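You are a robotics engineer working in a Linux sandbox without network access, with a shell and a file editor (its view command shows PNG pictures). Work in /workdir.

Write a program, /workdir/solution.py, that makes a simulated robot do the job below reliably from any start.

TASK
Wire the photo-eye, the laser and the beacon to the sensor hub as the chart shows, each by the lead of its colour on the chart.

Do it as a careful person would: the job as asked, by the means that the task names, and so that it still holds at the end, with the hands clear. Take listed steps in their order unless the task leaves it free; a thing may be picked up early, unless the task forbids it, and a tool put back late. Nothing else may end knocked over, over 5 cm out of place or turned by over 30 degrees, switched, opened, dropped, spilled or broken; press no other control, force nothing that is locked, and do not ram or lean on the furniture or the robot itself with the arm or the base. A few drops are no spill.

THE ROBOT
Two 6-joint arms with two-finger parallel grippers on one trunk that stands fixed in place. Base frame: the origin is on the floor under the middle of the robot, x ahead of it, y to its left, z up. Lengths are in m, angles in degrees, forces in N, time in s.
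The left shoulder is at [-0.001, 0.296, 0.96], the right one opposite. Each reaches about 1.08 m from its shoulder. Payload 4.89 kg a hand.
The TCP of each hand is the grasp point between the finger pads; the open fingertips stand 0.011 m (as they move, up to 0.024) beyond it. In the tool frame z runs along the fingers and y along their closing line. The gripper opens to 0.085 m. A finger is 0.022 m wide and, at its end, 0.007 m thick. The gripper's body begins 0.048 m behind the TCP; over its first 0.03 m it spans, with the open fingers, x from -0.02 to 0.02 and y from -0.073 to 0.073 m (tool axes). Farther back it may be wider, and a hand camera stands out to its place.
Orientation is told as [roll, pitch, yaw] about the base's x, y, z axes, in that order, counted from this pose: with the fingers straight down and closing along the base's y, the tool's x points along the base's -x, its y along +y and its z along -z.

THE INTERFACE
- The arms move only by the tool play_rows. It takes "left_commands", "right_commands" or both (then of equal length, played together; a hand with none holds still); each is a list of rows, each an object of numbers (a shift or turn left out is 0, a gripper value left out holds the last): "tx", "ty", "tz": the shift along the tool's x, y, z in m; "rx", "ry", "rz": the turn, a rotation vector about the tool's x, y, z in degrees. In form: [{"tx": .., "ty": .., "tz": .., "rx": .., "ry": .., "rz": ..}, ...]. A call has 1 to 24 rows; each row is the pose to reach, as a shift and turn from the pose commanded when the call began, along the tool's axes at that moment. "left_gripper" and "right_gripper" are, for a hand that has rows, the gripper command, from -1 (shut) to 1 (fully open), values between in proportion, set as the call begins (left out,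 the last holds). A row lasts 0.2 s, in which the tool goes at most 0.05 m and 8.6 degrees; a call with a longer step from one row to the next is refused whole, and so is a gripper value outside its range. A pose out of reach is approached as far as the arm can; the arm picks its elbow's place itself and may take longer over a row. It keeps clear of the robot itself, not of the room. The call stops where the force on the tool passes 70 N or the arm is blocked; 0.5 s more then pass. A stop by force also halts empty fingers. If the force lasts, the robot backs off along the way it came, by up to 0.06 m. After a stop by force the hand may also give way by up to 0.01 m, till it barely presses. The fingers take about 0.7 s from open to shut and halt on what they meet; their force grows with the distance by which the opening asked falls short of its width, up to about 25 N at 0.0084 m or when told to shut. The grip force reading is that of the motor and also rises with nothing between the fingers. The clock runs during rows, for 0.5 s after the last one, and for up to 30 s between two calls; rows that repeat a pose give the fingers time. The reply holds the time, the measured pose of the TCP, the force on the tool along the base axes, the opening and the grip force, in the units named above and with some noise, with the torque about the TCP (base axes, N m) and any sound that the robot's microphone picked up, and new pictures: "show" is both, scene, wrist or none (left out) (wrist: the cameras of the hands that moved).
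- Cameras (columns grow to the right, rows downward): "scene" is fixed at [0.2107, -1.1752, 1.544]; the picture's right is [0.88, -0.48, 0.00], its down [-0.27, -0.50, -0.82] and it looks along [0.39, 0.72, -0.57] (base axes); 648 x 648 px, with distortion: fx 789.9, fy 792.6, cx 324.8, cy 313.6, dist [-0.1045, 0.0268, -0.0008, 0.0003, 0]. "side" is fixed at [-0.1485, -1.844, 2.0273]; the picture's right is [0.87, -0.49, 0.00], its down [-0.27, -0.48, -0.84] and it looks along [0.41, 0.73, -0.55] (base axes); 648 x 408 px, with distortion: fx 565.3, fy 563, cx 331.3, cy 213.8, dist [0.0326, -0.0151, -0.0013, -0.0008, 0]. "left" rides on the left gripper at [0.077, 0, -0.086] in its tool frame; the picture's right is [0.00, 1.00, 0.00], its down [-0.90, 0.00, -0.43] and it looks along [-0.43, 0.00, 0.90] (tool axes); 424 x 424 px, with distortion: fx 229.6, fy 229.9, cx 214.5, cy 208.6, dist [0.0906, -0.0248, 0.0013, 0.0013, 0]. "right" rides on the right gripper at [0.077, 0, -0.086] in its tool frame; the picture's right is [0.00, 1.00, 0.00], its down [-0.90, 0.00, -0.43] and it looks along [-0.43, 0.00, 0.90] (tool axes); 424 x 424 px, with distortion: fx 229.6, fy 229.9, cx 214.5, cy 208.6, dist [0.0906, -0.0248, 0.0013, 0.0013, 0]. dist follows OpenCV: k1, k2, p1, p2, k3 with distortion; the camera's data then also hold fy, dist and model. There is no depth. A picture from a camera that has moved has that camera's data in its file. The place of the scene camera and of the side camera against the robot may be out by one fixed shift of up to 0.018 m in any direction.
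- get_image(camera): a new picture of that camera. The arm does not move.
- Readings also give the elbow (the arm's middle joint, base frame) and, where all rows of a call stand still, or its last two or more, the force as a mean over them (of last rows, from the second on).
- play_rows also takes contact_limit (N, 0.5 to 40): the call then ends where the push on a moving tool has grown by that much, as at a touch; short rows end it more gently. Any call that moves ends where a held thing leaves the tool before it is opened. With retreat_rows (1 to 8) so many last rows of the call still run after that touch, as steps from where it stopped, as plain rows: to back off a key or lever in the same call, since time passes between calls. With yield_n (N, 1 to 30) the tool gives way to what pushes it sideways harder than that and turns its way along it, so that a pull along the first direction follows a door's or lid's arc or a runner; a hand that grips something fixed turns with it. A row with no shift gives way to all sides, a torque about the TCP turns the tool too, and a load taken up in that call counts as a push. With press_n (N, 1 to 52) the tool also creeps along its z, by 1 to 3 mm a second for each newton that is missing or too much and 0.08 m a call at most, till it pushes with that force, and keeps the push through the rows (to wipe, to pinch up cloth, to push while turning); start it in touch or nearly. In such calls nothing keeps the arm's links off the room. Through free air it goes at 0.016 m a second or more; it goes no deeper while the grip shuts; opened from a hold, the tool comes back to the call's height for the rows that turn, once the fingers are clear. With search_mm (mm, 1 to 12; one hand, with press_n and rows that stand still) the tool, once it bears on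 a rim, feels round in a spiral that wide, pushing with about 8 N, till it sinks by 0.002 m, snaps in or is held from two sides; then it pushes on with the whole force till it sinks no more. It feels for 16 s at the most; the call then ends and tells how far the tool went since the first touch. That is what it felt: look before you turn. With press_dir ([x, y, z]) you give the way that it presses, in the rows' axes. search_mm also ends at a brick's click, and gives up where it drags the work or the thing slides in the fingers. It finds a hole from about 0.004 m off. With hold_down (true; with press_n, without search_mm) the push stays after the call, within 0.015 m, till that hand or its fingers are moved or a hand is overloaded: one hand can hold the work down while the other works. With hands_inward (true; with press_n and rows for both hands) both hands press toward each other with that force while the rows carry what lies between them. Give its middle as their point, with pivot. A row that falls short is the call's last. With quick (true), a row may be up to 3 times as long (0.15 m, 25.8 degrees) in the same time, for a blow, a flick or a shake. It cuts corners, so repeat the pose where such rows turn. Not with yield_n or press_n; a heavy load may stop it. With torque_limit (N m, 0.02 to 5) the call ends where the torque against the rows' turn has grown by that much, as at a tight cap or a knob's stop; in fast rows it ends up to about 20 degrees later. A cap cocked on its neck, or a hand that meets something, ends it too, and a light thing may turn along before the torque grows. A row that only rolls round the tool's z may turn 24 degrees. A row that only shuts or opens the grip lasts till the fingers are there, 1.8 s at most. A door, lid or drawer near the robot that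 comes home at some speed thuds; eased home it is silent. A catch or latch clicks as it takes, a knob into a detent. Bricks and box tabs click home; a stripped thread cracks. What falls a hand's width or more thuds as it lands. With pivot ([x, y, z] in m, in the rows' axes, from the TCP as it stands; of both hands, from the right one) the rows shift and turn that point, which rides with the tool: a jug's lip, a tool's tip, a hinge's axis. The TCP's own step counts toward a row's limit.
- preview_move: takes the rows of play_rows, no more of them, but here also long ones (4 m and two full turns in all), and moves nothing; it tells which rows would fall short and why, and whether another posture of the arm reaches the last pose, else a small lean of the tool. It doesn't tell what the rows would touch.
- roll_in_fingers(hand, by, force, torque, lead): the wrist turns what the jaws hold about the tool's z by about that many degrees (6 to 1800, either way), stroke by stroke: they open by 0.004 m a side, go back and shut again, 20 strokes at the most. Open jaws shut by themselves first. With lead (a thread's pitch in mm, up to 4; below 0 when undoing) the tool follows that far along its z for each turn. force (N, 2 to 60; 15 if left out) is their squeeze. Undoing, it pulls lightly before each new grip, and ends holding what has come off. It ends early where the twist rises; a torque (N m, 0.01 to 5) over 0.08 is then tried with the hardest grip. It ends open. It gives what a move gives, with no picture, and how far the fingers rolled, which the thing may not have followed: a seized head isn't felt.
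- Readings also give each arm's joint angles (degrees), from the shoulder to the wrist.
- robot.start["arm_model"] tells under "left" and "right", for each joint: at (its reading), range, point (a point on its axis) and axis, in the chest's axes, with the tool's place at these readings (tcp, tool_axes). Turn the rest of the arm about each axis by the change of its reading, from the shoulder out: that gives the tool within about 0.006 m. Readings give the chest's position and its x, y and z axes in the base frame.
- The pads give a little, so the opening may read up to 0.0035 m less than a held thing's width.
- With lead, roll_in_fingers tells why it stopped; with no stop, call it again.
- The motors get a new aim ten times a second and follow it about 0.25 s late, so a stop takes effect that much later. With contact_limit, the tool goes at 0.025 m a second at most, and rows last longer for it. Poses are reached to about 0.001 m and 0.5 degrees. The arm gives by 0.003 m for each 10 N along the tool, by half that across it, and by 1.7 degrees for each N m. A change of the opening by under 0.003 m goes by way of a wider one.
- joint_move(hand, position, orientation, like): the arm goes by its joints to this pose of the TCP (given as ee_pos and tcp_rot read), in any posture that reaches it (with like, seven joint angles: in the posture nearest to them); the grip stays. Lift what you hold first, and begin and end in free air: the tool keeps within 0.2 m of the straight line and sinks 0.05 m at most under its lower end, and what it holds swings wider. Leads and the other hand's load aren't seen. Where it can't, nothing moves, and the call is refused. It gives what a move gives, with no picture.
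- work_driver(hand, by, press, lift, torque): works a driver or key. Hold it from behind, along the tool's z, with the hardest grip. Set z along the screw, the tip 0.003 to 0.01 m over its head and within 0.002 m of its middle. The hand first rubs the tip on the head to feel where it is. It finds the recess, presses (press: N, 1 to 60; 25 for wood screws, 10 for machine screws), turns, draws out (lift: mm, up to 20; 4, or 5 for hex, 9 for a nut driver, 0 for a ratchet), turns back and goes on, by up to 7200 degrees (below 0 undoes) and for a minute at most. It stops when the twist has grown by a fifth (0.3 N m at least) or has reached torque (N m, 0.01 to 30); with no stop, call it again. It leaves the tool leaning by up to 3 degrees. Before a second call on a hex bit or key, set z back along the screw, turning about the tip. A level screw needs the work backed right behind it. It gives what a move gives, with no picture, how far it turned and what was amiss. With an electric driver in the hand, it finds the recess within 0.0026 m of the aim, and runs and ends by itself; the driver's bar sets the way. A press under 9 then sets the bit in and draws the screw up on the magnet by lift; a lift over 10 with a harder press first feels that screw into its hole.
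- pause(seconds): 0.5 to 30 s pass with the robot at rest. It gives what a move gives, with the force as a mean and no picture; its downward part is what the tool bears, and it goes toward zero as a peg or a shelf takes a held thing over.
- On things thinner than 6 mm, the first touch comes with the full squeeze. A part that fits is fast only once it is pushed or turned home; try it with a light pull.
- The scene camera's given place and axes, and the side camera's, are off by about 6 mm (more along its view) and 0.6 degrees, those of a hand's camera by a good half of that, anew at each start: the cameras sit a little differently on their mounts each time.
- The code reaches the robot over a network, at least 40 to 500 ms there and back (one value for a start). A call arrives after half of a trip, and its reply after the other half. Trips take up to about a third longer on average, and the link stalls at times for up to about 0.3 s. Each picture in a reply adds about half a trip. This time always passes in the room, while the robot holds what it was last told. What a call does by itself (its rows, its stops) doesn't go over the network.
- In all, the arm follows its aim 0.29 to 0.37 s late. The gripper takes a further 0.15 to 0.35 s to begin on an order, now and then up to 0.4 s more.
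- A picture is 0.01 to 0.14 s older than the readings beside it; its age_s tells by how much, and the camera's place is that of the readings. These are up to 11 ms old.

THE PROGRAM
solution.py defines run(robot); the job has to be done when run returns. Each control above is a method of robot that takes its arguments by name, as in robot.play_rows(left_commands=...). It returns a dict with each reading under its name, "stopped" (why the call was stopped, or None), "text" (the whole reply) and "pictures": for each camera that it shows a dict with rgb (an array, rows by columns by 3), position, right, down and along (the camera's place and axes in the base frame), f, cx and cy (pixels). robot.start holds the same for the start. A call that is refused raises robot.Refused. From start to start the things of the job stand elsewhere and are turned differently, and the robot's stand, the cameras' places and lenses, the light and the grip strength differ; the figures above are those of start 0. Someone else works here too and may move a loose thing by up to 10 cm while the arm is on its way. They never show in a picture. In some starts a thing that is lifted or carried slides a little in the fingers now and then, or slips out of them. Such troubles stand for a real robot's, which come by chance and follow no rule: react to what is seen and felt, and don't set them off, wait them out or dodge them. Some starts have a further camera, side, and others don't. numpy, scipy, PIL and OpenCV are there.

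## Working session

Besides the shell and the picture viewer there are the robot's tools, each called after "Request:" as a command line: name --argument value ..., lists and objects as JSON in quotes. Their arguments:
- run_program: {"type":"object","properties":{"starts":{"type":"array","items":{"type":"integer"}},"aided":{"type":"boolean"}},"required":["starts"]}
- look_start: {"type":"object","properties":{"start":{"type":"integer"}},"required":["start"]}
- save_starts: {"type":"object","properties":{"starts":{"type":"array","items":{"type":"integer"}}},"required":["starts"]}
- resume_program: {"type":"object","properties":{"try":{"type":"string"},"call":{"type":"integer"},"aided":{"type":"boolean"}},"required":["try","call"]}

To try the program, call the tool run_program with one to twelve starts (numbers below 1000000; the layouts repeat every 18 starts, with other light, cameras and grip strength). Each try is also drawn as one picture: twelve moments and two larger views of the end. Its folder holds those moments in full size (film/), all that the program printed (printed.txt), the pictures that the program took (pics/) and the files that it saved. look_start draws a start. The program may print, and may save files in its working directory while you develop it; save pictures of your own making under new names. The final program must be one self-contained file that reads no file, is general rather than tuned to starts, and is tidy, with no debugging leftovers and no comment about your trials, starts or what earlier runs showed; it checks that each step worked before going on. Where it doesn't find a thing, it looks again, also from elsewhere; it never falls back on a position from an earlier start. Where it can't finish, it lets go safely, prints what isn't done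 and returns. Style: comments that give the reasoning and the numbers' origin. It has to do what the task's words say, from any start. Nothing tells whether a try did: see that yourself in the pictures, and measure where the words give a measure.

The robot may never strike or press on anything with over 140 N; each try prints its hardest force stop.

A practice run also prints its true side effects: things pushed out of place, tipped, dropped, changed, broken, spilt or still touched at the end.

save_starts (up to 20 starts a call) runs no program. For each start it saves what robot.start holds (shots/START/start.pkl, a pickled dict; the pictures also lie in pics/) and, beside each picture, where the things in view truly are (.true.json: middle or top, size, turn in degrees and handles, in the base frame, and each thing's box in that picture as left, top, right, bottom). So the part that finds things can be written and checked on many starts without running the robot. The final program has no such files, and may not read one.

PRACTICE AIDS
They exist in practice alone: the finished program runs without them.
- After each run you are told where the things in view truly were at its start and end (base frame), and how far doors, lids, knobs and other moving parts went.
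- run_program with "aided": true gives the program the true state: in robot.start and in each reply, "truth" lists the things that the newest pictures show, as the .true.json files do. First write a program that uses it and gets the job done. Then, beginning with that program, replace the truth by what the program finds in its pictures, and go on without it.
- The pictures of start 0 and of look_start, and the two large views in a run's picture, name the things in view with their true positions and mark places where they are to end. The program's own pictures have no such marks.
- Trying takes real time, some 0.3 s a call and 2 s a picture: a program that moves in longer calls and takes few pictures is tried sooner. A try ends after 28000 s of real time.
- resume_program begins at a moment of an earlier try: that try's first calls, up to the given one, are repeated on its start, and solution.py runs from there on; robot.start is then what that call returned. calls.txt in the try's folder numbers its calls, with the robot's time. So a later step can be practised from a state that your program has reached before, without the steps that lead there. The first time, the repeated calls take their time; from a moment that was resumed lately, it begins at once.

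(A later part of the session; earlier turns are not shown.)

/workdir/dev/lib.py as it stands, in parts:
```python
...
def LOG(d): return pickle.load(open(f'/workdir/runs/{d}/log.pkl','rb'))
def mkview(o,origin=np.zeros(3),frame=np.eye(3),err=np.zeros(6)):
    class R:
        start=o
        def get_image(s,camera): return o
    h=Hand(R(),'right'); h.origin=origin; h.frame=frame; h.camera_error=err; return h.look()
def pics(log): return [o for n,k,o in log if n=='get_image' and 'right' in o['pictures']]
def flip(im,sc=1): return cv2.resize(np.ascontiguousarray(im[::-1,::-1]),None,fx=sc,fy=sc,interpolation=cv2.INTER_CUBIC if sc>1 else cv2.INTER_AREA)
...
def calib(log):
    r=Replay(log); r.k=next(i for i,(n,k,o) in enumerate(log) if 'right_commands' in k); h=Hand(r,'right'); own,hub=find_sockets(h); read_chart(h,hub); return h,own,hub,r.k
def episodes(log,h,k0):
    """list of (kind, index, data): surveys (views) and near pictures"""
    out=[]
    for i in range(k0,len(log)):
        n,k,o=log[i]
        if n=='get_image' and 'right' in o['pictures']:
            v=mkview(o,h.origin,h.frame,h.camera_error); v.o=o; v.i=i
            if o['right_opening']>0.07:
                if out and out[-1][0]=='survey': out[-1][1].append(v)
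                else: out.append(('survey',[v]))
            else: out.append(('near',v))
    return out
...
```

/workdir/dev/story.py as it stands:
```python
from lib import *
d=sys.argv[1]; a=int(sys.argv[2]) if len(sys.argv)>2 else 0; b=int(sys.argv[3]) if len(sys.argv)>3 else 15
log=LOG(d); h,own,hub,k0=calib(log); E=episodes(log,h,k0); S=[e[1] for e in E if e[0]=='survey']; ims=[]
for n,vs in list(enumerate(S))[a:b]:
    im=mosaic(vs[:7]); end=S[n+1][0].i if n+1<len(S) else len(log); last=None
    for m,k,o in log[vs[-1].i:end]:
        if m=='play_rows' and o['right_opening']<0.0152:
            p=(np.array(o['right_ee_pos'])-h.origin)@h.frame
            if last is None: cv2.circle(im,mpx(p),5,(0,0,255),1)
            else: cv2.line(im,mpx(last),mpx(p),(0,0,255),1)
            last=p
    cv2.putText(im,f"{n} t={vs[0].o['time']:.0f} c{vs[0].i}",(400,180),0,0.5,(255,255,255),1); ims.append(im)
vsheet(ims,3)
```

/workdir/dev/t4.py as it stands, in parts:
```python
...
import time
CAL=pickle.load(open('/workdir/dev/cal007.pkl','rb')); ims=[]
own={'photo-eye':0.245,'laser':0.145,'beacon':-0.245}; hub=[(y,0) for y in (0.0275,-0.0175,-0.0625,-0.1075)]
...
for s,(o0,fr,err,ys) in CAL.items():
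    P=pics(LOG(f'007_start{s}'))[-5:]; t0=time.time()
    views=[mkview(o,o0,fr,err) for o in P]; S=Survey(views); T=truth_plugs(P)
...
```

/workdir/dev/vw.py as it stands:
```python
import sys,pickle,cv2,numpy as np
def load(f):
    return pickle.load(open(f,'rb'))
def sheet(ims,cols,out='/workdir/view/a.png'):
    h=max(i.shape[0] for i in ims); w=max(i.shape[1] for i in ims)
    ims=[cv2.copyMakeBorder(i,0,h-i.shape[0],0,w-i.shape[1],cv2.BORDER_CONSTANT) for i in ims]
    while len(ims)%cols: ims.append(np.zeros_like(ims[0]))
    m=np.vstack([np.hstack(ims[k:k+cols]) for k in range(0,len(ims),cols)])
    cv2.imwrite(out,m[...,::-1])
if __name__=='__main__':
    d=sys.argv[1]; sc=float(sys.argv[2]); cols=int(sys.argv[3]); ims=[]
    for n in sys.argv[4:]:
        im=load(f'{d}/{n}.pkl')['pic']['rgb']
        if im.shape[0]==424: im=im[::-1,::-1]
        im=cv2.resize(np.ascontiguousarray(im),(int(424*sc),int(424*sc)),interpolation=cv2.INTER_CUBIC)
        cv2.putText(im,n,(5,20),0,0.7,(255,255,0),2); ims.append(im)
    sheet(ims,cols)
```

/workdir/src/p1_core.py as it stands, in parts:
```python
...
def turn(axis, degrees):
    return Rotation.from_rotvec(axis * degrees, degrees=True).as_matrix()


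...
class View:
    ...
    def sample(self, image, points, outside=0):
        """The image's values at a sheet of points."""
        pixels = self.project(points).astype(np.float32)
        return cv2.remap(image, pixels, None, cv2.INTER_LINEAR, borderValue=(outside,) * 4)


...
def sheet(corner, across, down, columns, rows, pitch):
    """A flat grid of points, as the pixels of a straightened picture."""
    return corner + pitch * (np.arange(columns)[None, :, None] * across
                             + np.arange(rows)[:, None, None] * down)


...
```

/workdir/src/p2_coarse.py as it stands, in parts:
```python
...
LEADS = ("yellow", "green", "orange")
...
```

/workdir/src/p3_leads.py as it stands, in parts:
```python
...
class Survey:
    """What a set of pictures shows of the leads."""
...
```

View /workdir/view/a.png

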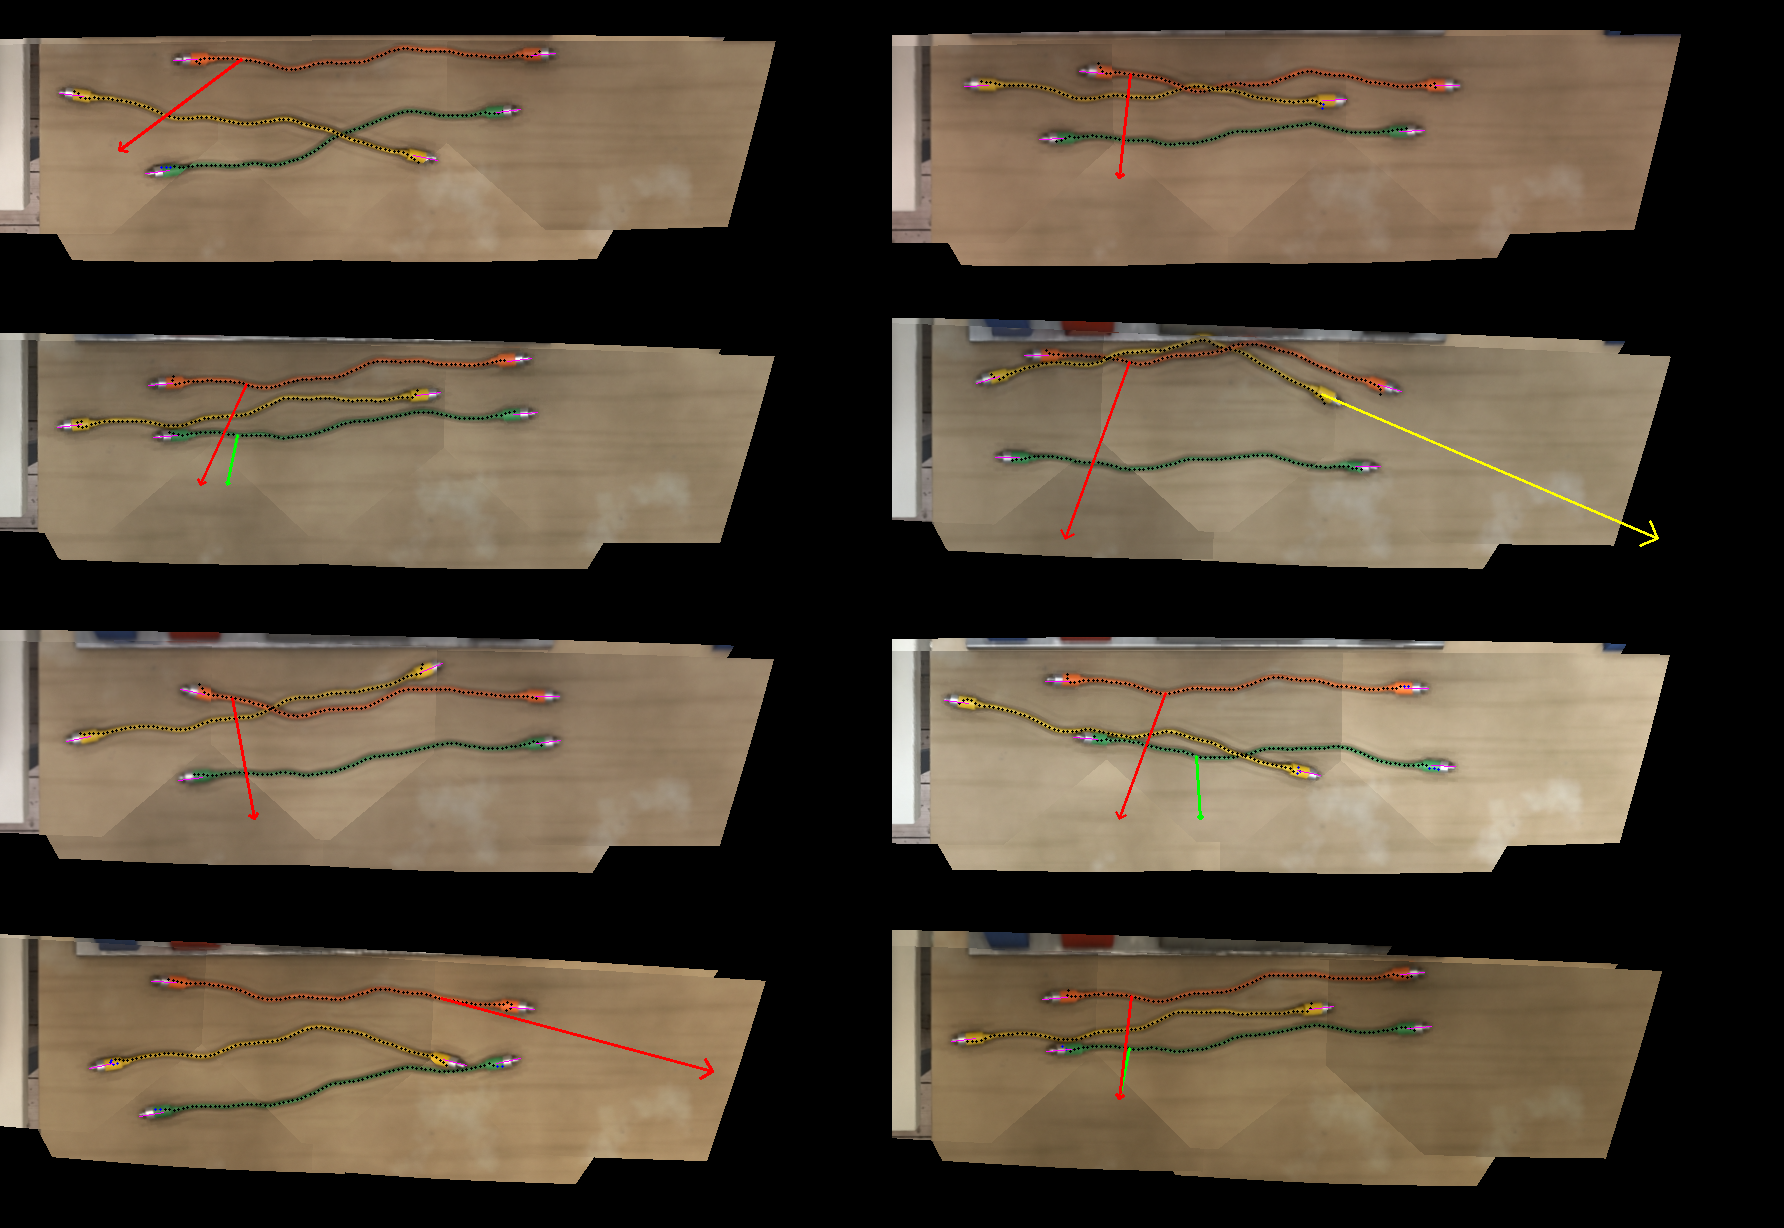

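```bash
cd /workdir/dev && sed -i "s/v.o=o; v.i=i/v.o=o; v.i=i; v.r=next(x[2] for x in log[i::-1] if 'right_opening' in x[2])/; s/if o\['right_opening'\]>0.07:/if v.r['right_opening']>0.07:/" lib.py && sed -i "s/vs\[0\].o\['time'\]/vs[0].r['time']/" story.py && python story.py 008_start9 0 24
```

```text
(no output)
```

View /workdir/view/a.png

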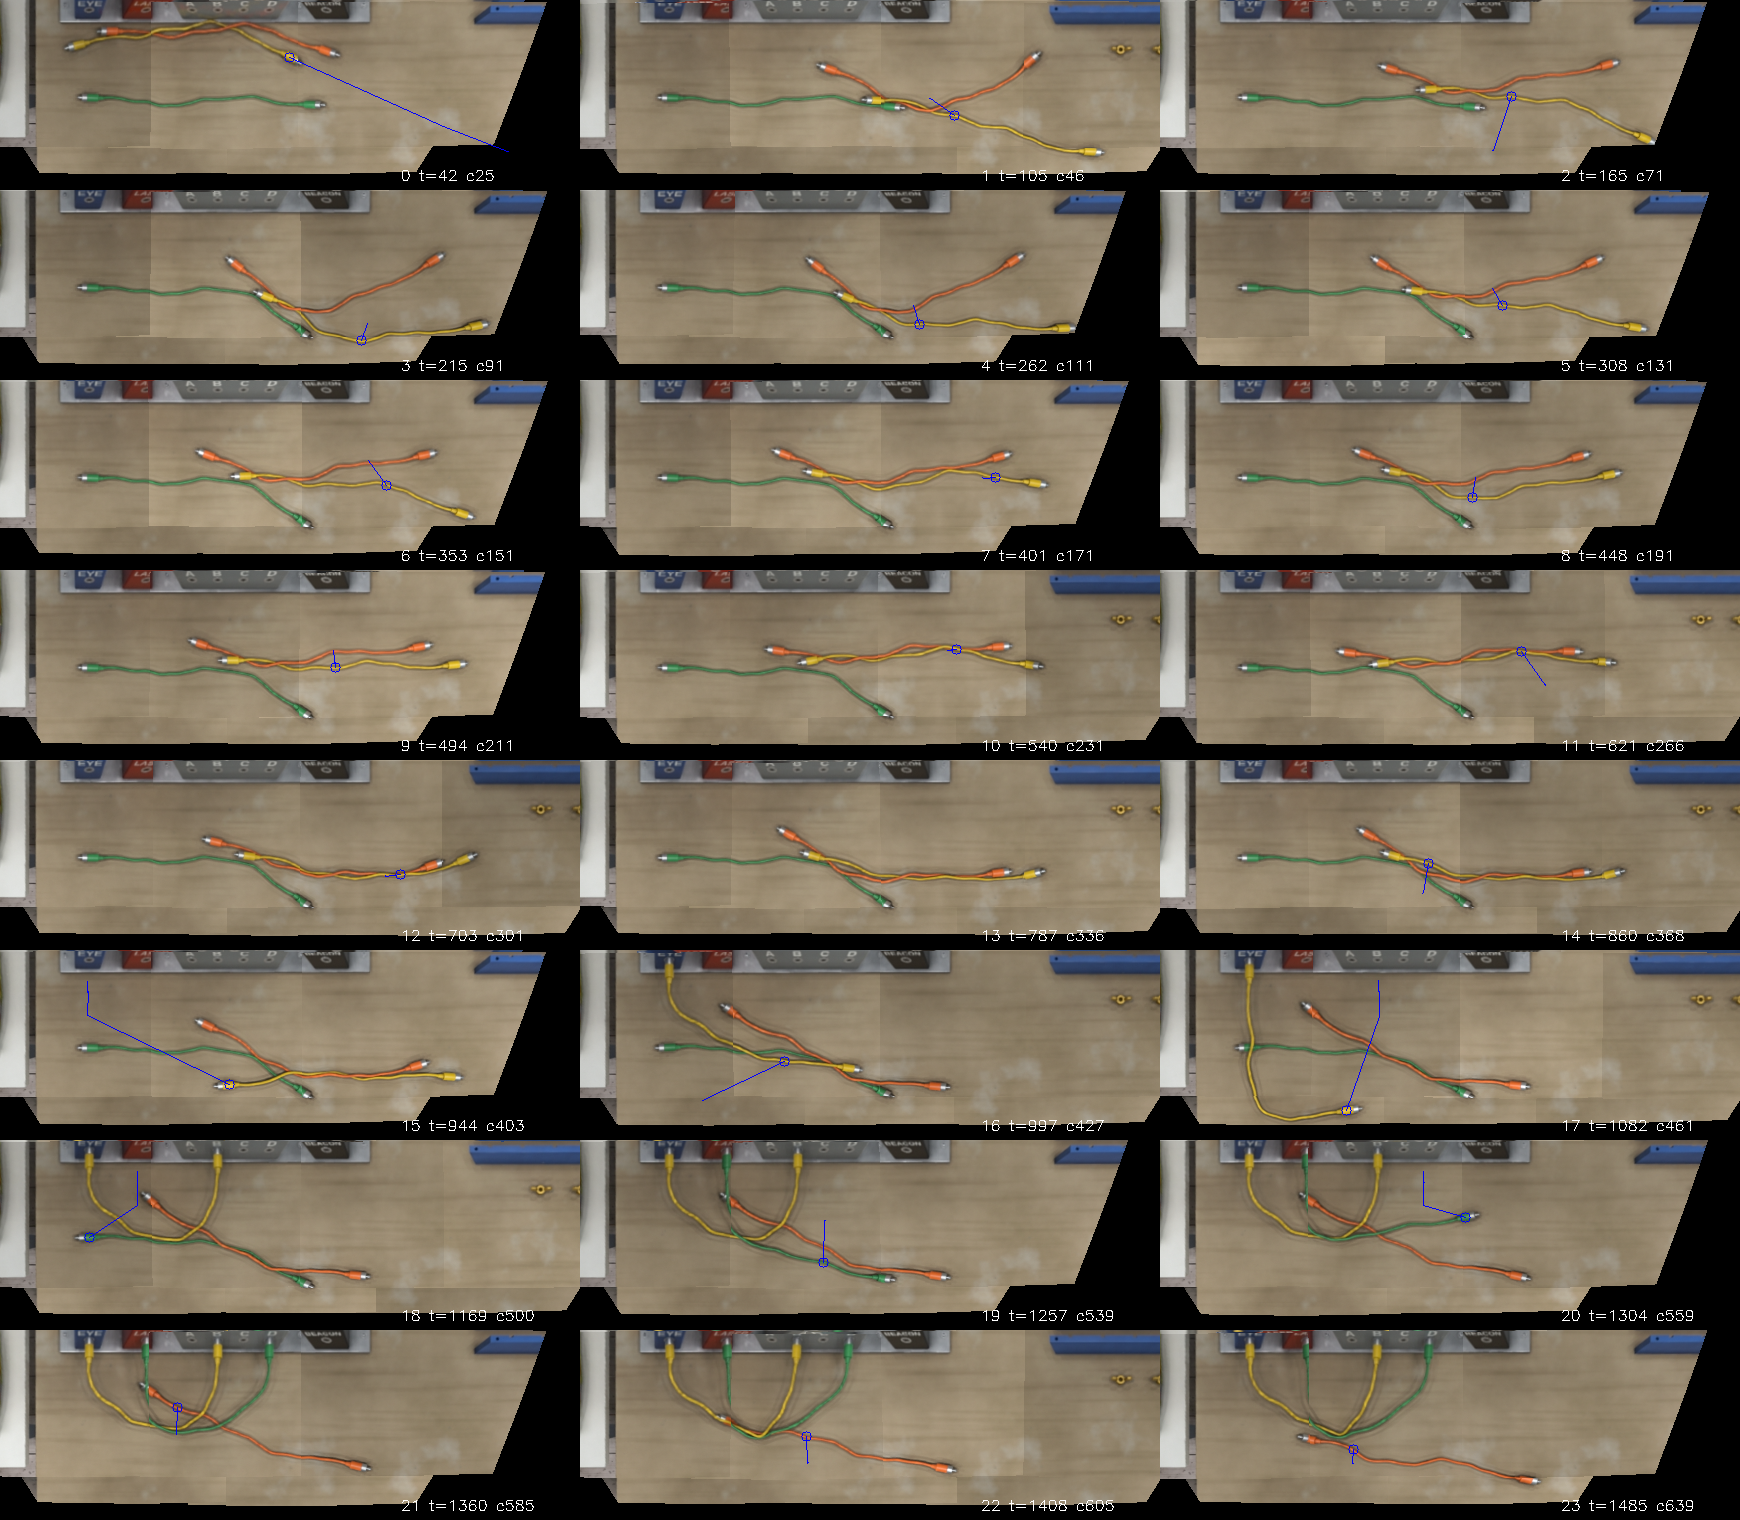

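```bash
cd /workdir/dev && python story.py 008_start7 0 27 && cp ../view/a.png ../view/b.png && python story.py 008_start12 0 24
```

```text
(no output)
```

View /workdir/view/b.png

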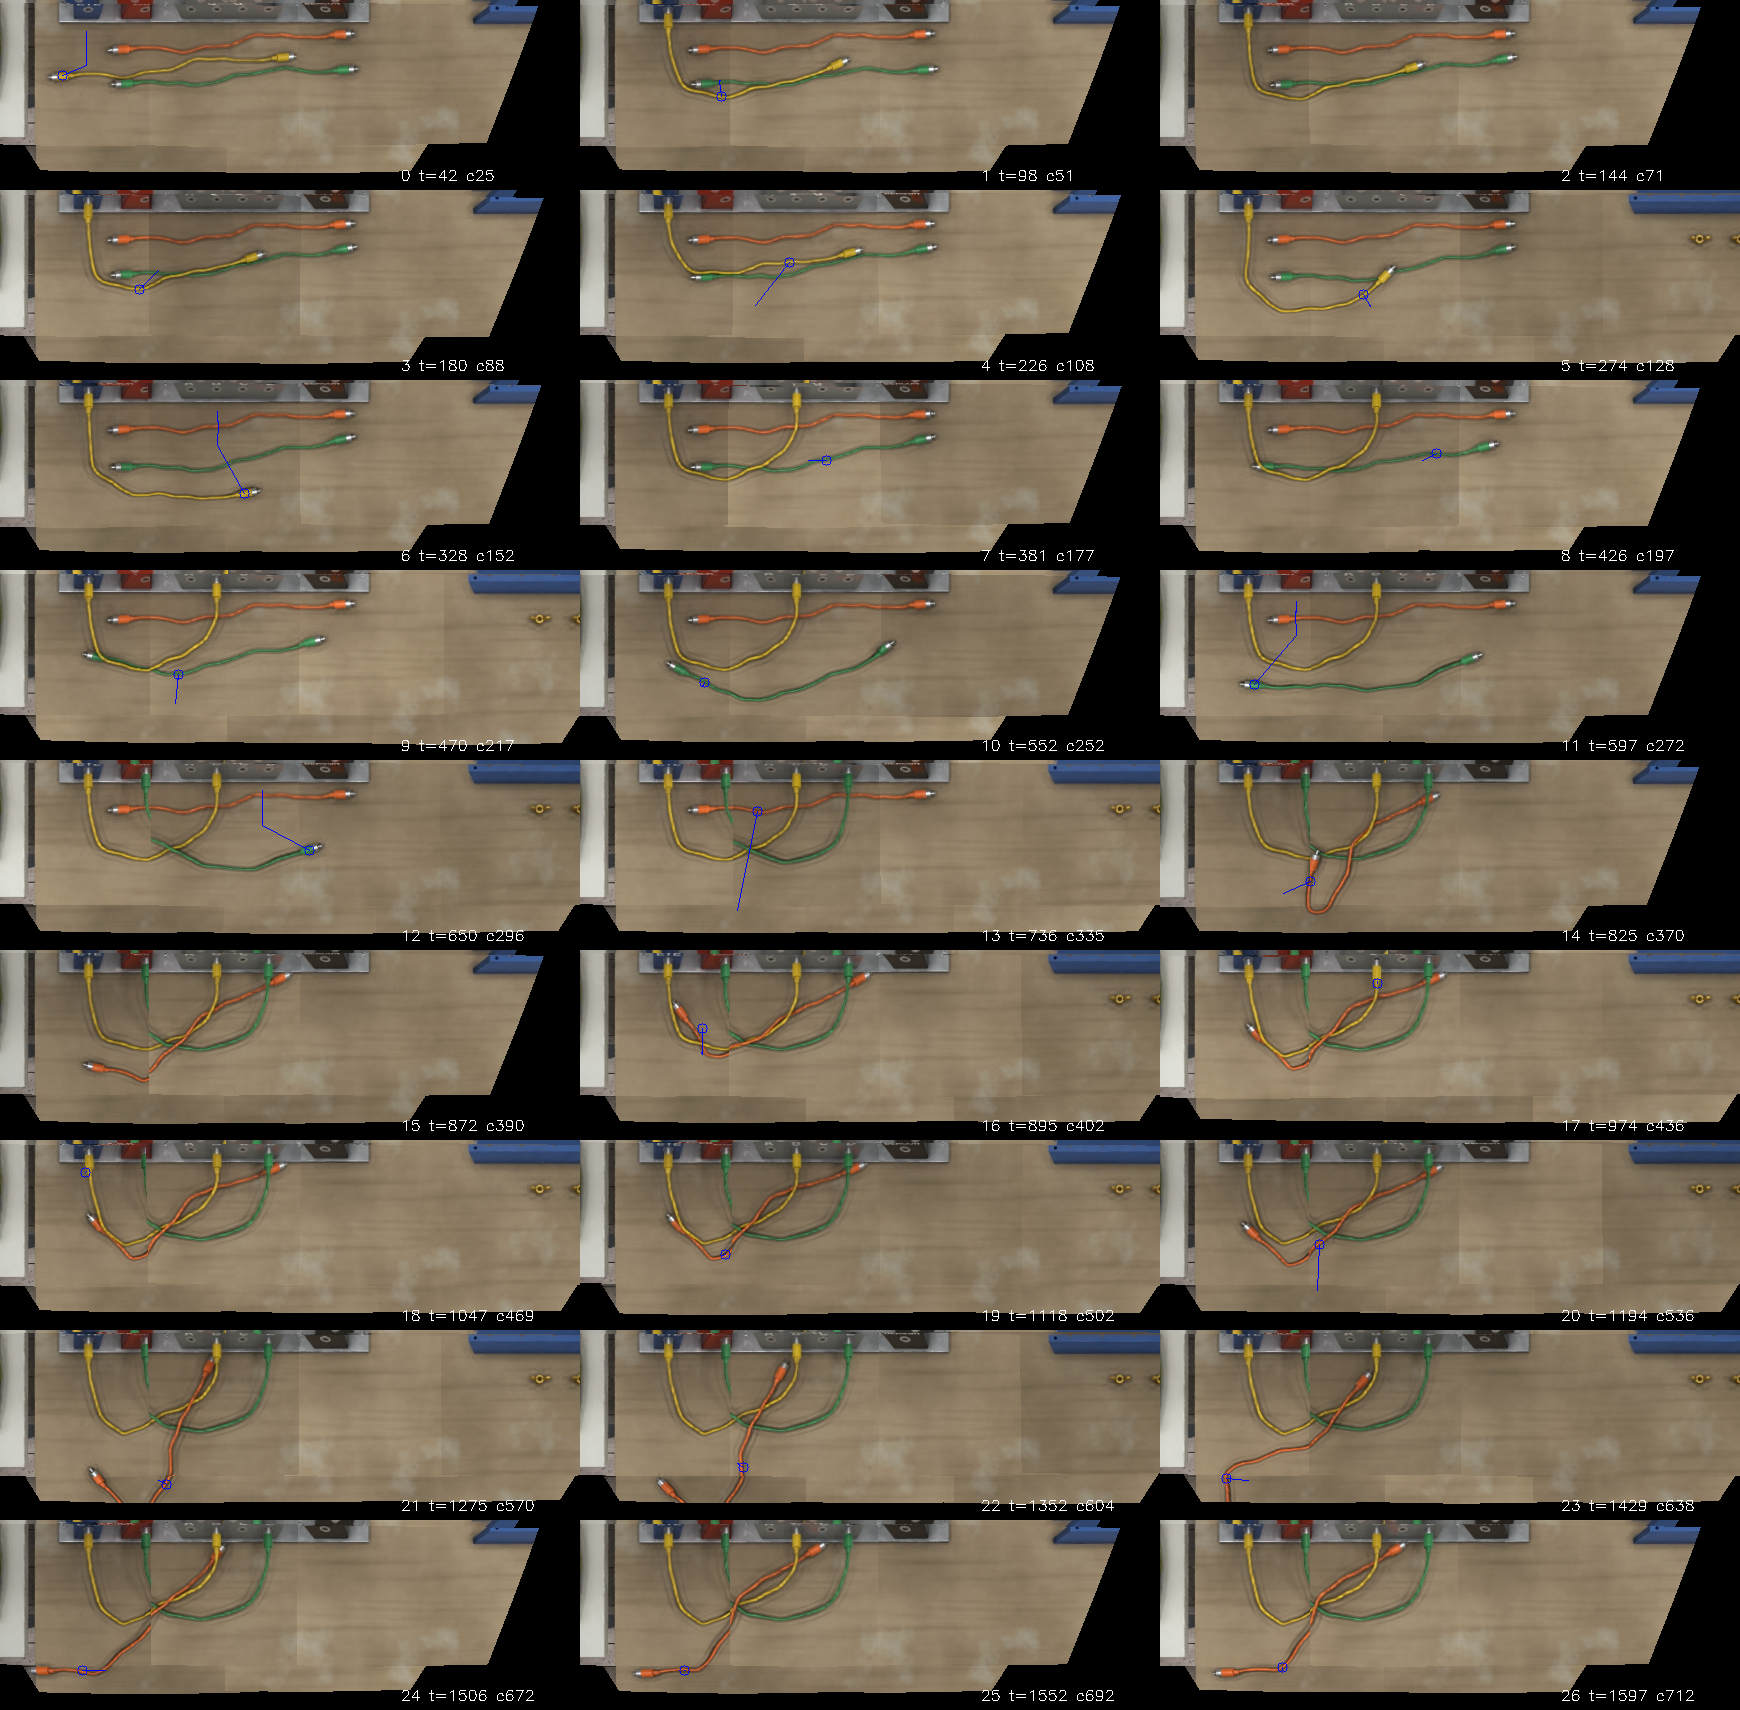

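View /workdir/view/a.png

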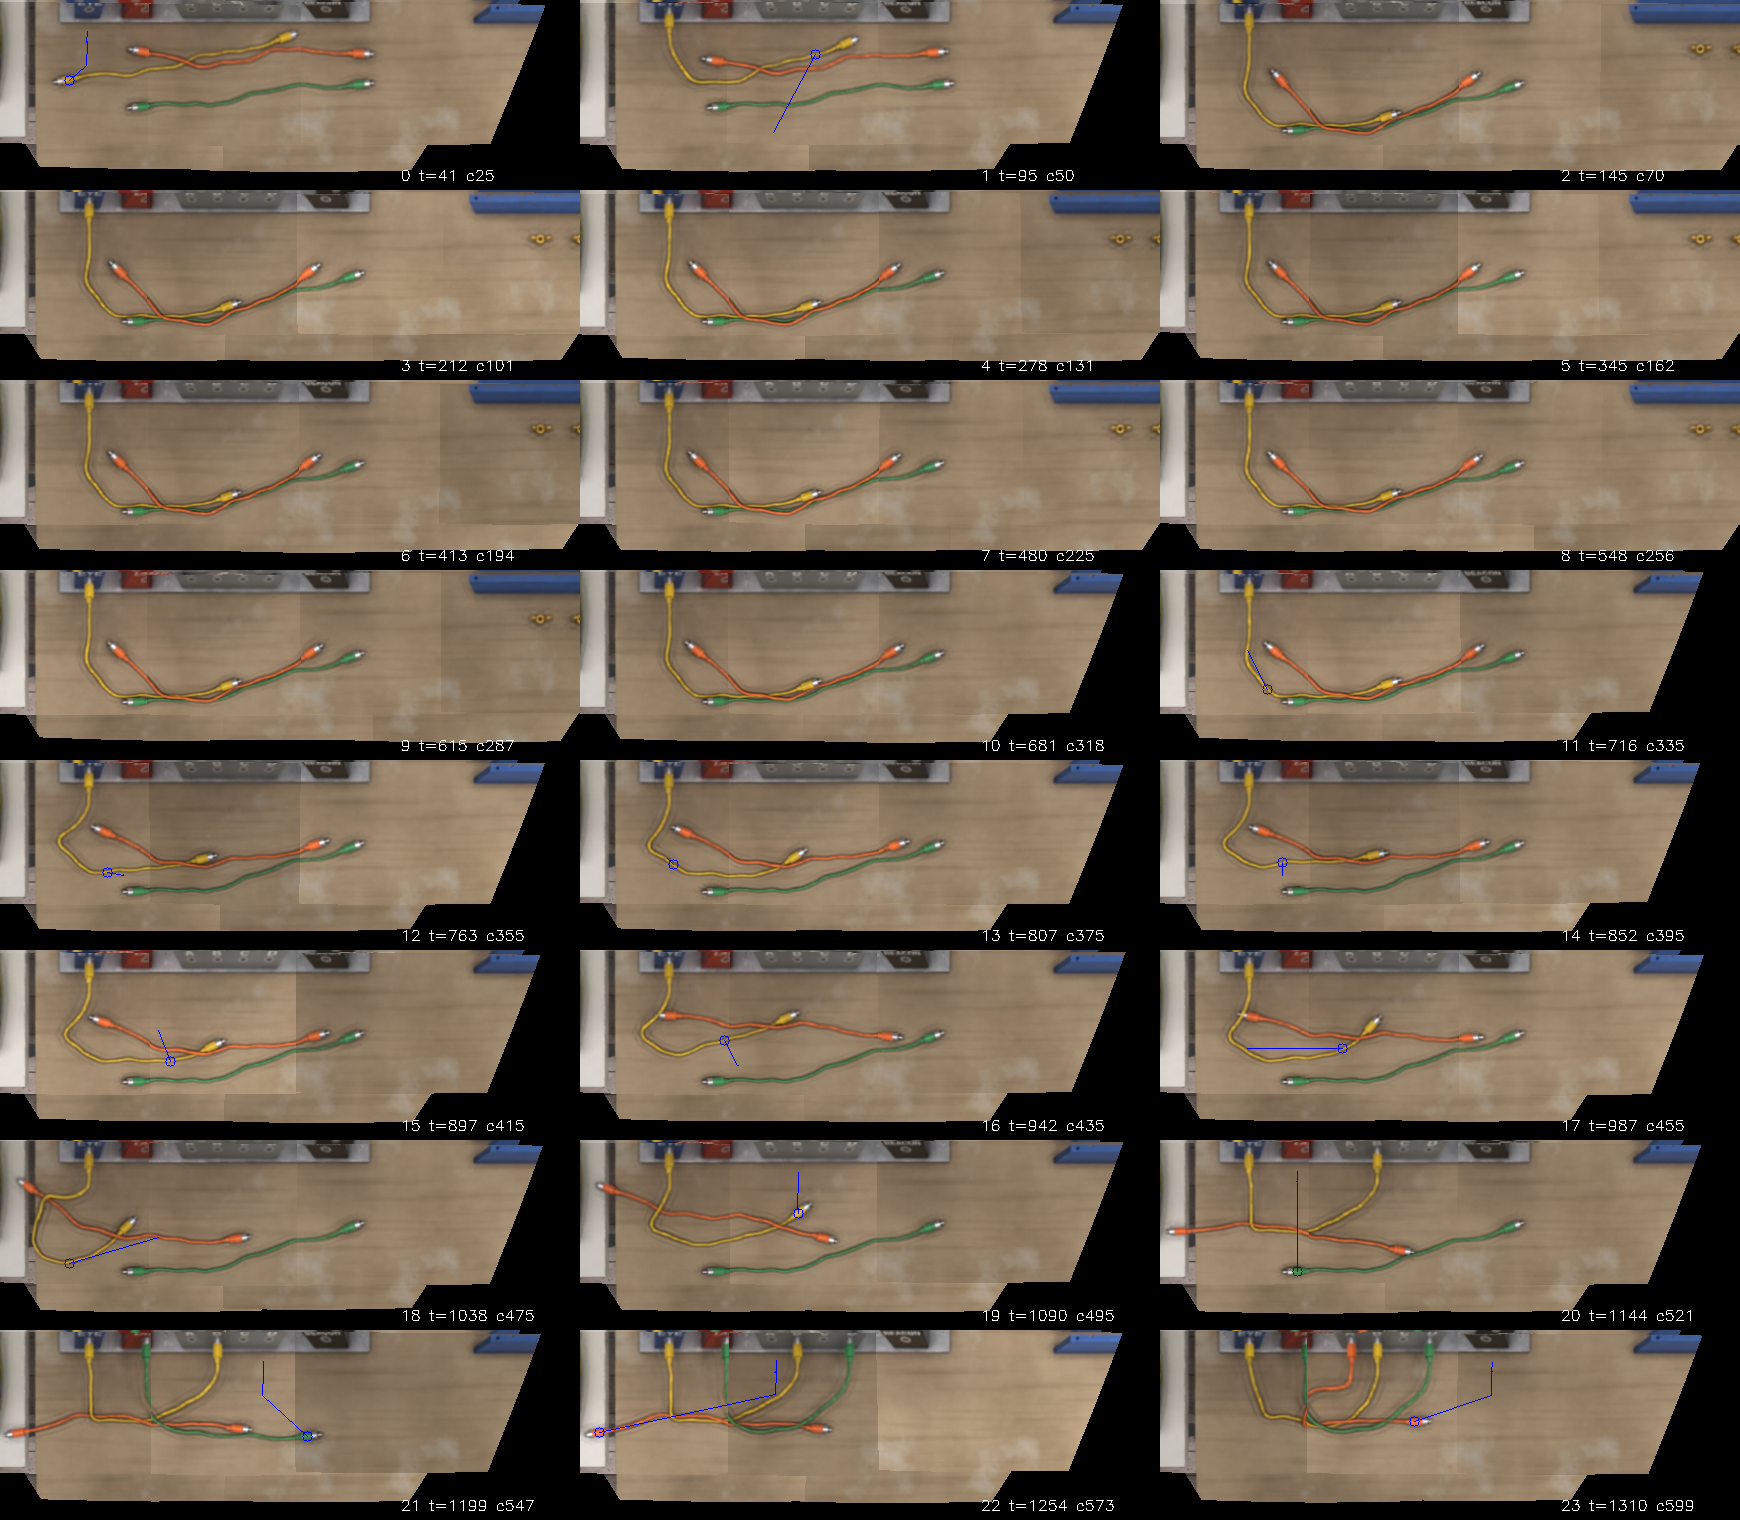

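```bash
cd /workdir/dev && cat > t5.py <<'EOF'
from lib import *
CAL=pickle.load(open('/workdir/dev/cal007.pkl','rb')); ims=[]
for s,(o0,fr,err,ys) in CAL.items():
    P=pics(LOG(f'007_start{s}'))[-5:]
    views=[mkview(o,o0,fr,err) for o in P]; S=Survey(views)
    for a,b in itertools.combinations(LEADS,2):
        A,B=S.leads[a].line,S.leads[b].line
        d=np.linalg.norm(A[:,None,:2]-B[:,:2],axis=-1).min(1)
        for k in np.flatnonzero((d<0.003)&(d==ndimage.minimum_filter1d(d,31))):
            p=A[k]; v=min(views[::2],key=lambda v:np.linalg.norm(v.place-p))
            im=v.sample(v.rgb,sheet(p+[0.02,0.06,0],-Y,-X,400,133,0.0003)); cv2.putText(im,f'{s}',(3,15),0,0.6,(255,255,255),2); ims.append(im)
vsheet(ims,3)
EOF
python t5.py; cd ..; python - <<'EOF'
import cv2,glob,numpy as np
fs=sorted(glob.glob('shots/*/pics/*side.png'))
print(len(fs),fs[:4])
cv2.imwrite('view/b.png',np.hstack([cv2.resize(cv2.imread(f),None,fx=1.4,fy=1.4) for f in fs[:2]]))
EOF
```

```text
36 ['shots/0/pics/000_side.png', 'shots/1/pics/000_side.png', 'shots/10/pics/000_side.png', 'shots/100/pics/000_side.png']
```

View /workdir/view/a.png

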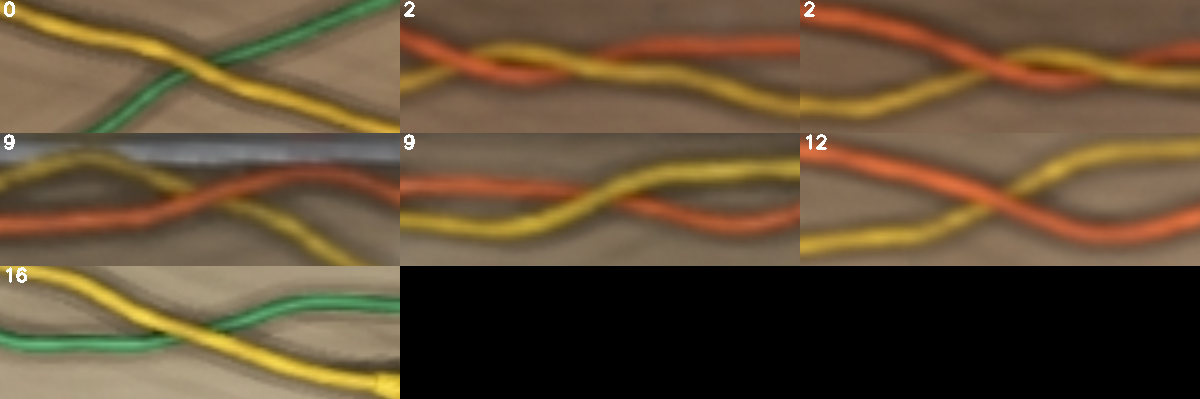

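View /workdir/view/b.png

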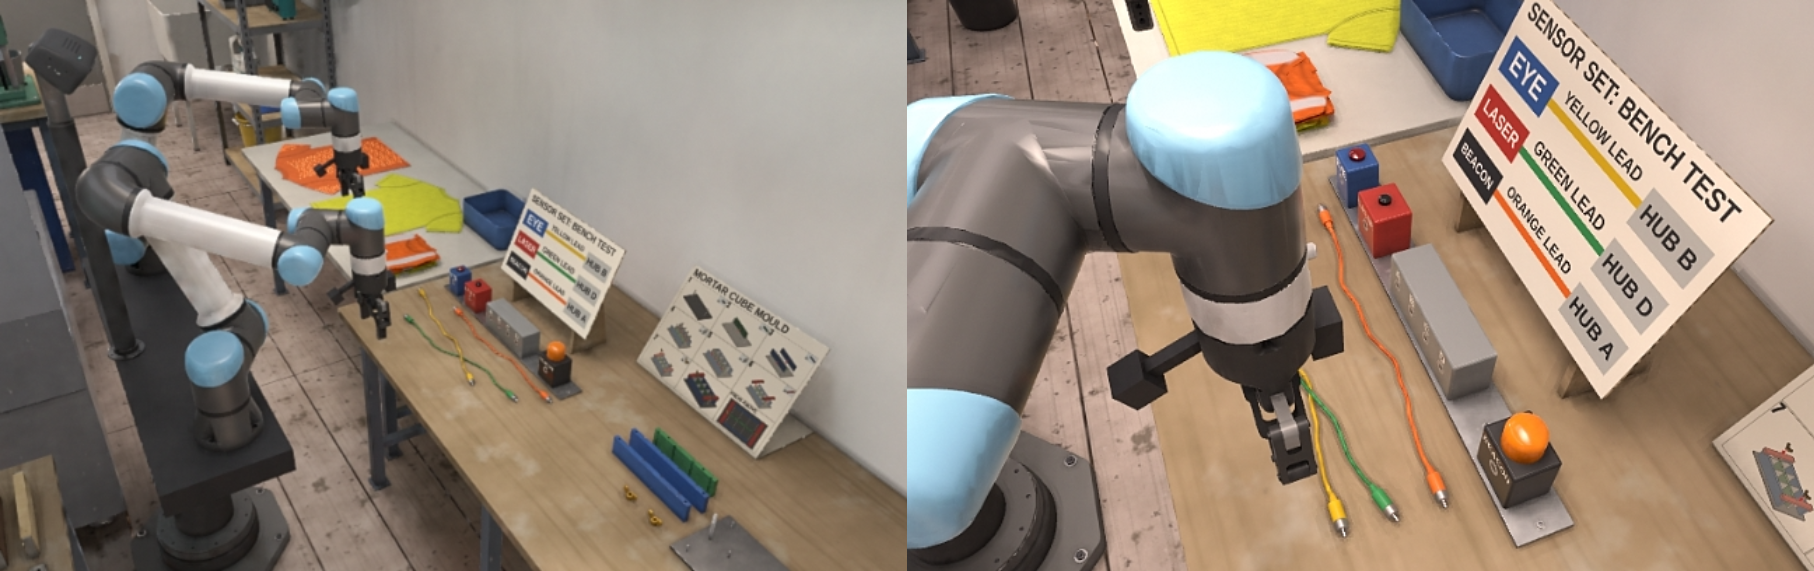

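```bash
cd /workdir/dev && cat > t6.py <<'EOF'
from lib import *
ims=[]
for d in sys.argv[1:]:
    log=LOG(d); h,own,hub,k0=calib(log); E=episodes(log,h,k0)
    for kind,v in E:
        if kind=='near' and v.r['right_opening']<0.02 and v.r['right_opening']>0.01 and abs(v.r['right_tcp_rot'][0])<5:
            tcp=np.array(v.r['right_ee_pos']); yaw=v.r['right_tcp_rot'][2]
            T=[t for t in v.o.get('truth') or [] if 'plug' in t['name']]
            t=min(T,key=lambda t:np.linalg.norm(t['centre']-tcp)) if T else None
            if t is None: print(d,v.i,'no truth'); continue
            rel=(t['centre']-tcp)@turn(Z,yaw)*1000
            if np.linalg.norm(rel)>50: print(d,v.i,'far'); continue
            print(d[4:],v.i,t['name'][:3],'z%.3f'%(tcp[2]-0.72),rel.round(1),'tilt',t['tilt'],'op',v.r['right_opening'],v.r['right_gripper_force'])
            if tcp[2]>0.77: ims.append(flip(v.rgb[190:320,175:255],2))
vsheet(ims,12)
EOF
python t6.py 008_start0 008_start7 008_start9 008_start12
```

```text
start0 40 yel z0.024 [  5.1   0.1 -17.3] tilt 90 op 0.0147 25.1
start0 46 yel z0.063 [  5.2  -0.1 -16.6] tilt 90 op 0.0147 25.3
start0 66 yel z0.024 [  4.9   0.2 -16.3] tilt 90 op 0.0149 24.9
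start0 71 yel z0.063 [  4.9   0.3 -16.9] tilt 90 op 0.0149 25.4
start0 91 gre z0.025 [  6.2  -0.3 -16.6] tilt 90 op 0.0149 25.3
start0 96 gre z0.063 [  5.4   0.1 -17.6] tilt 90 op 0.0149 24.4
start0 116 gre z0.025 [  4.8  -0.2 -16.5] tilt 90 op 0.0146 24.6
start0 121 gre z0.064 [  5.4  -0.4 -16.6] tilt 90 op 0.0146 24.5
008_start0 136 far
008_start0 156 far
008_start0 176 far
008_start0 196 far
start0 221 ora z0.025 [  5.4   0.2 -16.8] tilt 91 op 0.0147 25.1
start0 226 ora z0.063 [  5.2   0.1 -16.4] tilt 91 op 0.0147 24.8
start0 246 ora z0.025 [  5.6  -0.5 -16.6] tilt 90 op 0.0149 25.0
start0 251 ora z0.063 [  6.1  -0.1 -17.4] tilt 91 op 0.0149 25.0
start7 40 yel z0.024 [  5.7  -0.2 -17.3] tilt 90 op 0.0148 35.8
start7 46 yel z0.063 [  5.7  -0.1 -16.3] tilt 90 op 0.0148 35.9
008_start7 61 far
008_start7 81 far
008_start7 98 far
008_start7 118 far
008_start7 142 far
start7 167 yel z0.025 [  5.9   0.2 -16.8] tilt 90 op 0.0148 35.6
start7 172 yel z0.063 [  5.6   0.1 -17.1] tilt 90 op 0.0148 35.2
008_start7 187 far
008_start7 207 far
008_start7 242 far
008_start7 262 far
start7 287 gre z0.024 [  4.8   0.2 -16.3] tilt 90 op 0.0149 35.3
start7 291 gre z0.063 [  5.   -0.7 -16.4] tilt 91 op 0.0149 35.4
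start7 325 gre z0.025 [  4.2  -0.3 -16.9] tilt 91 op 0.0147 35.9
start7 330 gre z0.064 [  3.9   0.  -16.5] tilt 90 op 0.0147 35.9
008_start7 360 far
008_start7 380 far
008_start7 400 far
008_start7 426 far
008_start7 526 far
008_start7 560 far
008_start7 594 far
008_start7 628 far
008_start7 662 far
008_start7 682 far
008_start7 702 far
008_start7 722 far
008_start7 742 far
008_start7 762 far
008_start7 782 far
008_start7 822 far
start7 861 ora z0.024 [  6.8   0.2 -17.4] tilt 90 op 0.0148 35.8
start7 867 ora z0.062 [  6.8  -0.  -16.3] tilt 90 op 0.0148 35.4
008_start7 882 far
008_start7 898 far
start7 923 ora z0.024 [  5.3   0.2 -17.4] tilt 90 op 0.0147 35.6
start7 929 ora z0.062 [  5.7  -0.3 -17.2] tilt 89 op 0.0147 35.4
008_start9 61 far
008_start9 81 far
008_start9 101 far
008_start9 121 far
008_start9 141 far
008_start9 161 far
008_start9 181 far
008_start9 201 far
008_start9 221 far
008_start9 256 far
008_start9 291 far
008_start9 326 far
008_start9 362 far
008_start9 393 far
start9 418 yel z0.025 [  5.6  -0.3 -16.8] tilt 90 op 0.0147 41.5
start9 422 yel z0.063 [  5.2   0.7 -17. ] tilt 90 op 0.0147 41.5
008_start9 451 far
start9 490 yel z0.025 [  5.2  -0.6 -16.8] tilt 90 op 0.0148 41.6
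start9 495 yel z0.064 [  5.   -0.1 -16.9] tilt 90 op 0.0148 41.7
start9 529 gre z0.025 [  5.3   0.1 -16.7] tilt 91 op 0.0147 41.7
start9 534 gre z0.063 [  6.    0.4 -16.4] tilt 91 op 0.0147 41.9
008_start9 549 far
start9 574 gre z0.024 [  6.3   0.1 -17.3] tilt 90 op 0.015 41.9
start9 580 gre z0.063 [  5.9  -0.1 -16.8] tilt 90 op 0.015 41.2
008_start9 595 far
008_start9 629 far
008_start9 649 far
start9 674 ora z0.025 [  6.9   0.2 -16.9] tilt 90 op 0.0148 41.7
start9 680 ora z0.063 [  7.8   0.5 -17.1] tilt 90 op 0.0148 42.1
008_start9 714 far
start9 739 ora z0.024 [  5.4   0.6 -16.4] tilt 90 op 0.0148 41.7
start9 745 ora z0.063 [  5.5   0.4 -16.4] tilt 90 op 0.0148 41.8
start12 40 yel z0.025 [  5.8  -0.5 -16.6] tilt 90 op 0.0148 22.6
start12 45 yel z0.063 [  6.2   0.5 -16.6] tilt 90 op 0.0148 22.9
008_start12 60 far
008_start12 94 far
008_start12 125 far
008_start12 187 far
008_start12 218 far
008_start12 249 far
008_start12 280 far
008_start12 328 far
008_start12 345 far
008_start12 365 far
008_start12 385 far
008_start12 405 far
008_start12 425 far
008_start12 445 far
008_start12 465 far
008_start12 485 far
start12 510 yel z0.025 [  6.8  -0.3 -16.5] tilt 91 op 0.015 23.1
start12 516 yel z0.063 [  7.8  -0.2 -17.2] tilt 91 op 0.015 23.3
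start12 536 gre z0.025 [  5.8   0.  -16.7] tilt 90 op 0.0145 22.7
start12 542 gre z0.063 [  5.5  -0.  -16.9] tilt 90 op 0.0145 22.2
start12 562 gre z0.025 [  5.8  -0.2 -17.8] tilt 90 op 0.0148 22.5
start12 568 gre z0.064 [  5.2  -0.2 -17.7] tilt 90 op 0.0148 22.8
start12 588 ora z0.025 [  4.9   0.3 -16.7] tilt 91 op 0.0151 22.7
start12 594 ora z0.064 [  3.8   0.3 -17.1] tilt 91 op 0.0151 23.4
start12 614 ora z0.024 [  7.3  -0.4 -17.2] tilt 90 op 0.0149 23.1
start12 619 ora z0.063 [  8.    0.2 -17. ] tilt 90 op 0.0149 23.1
```

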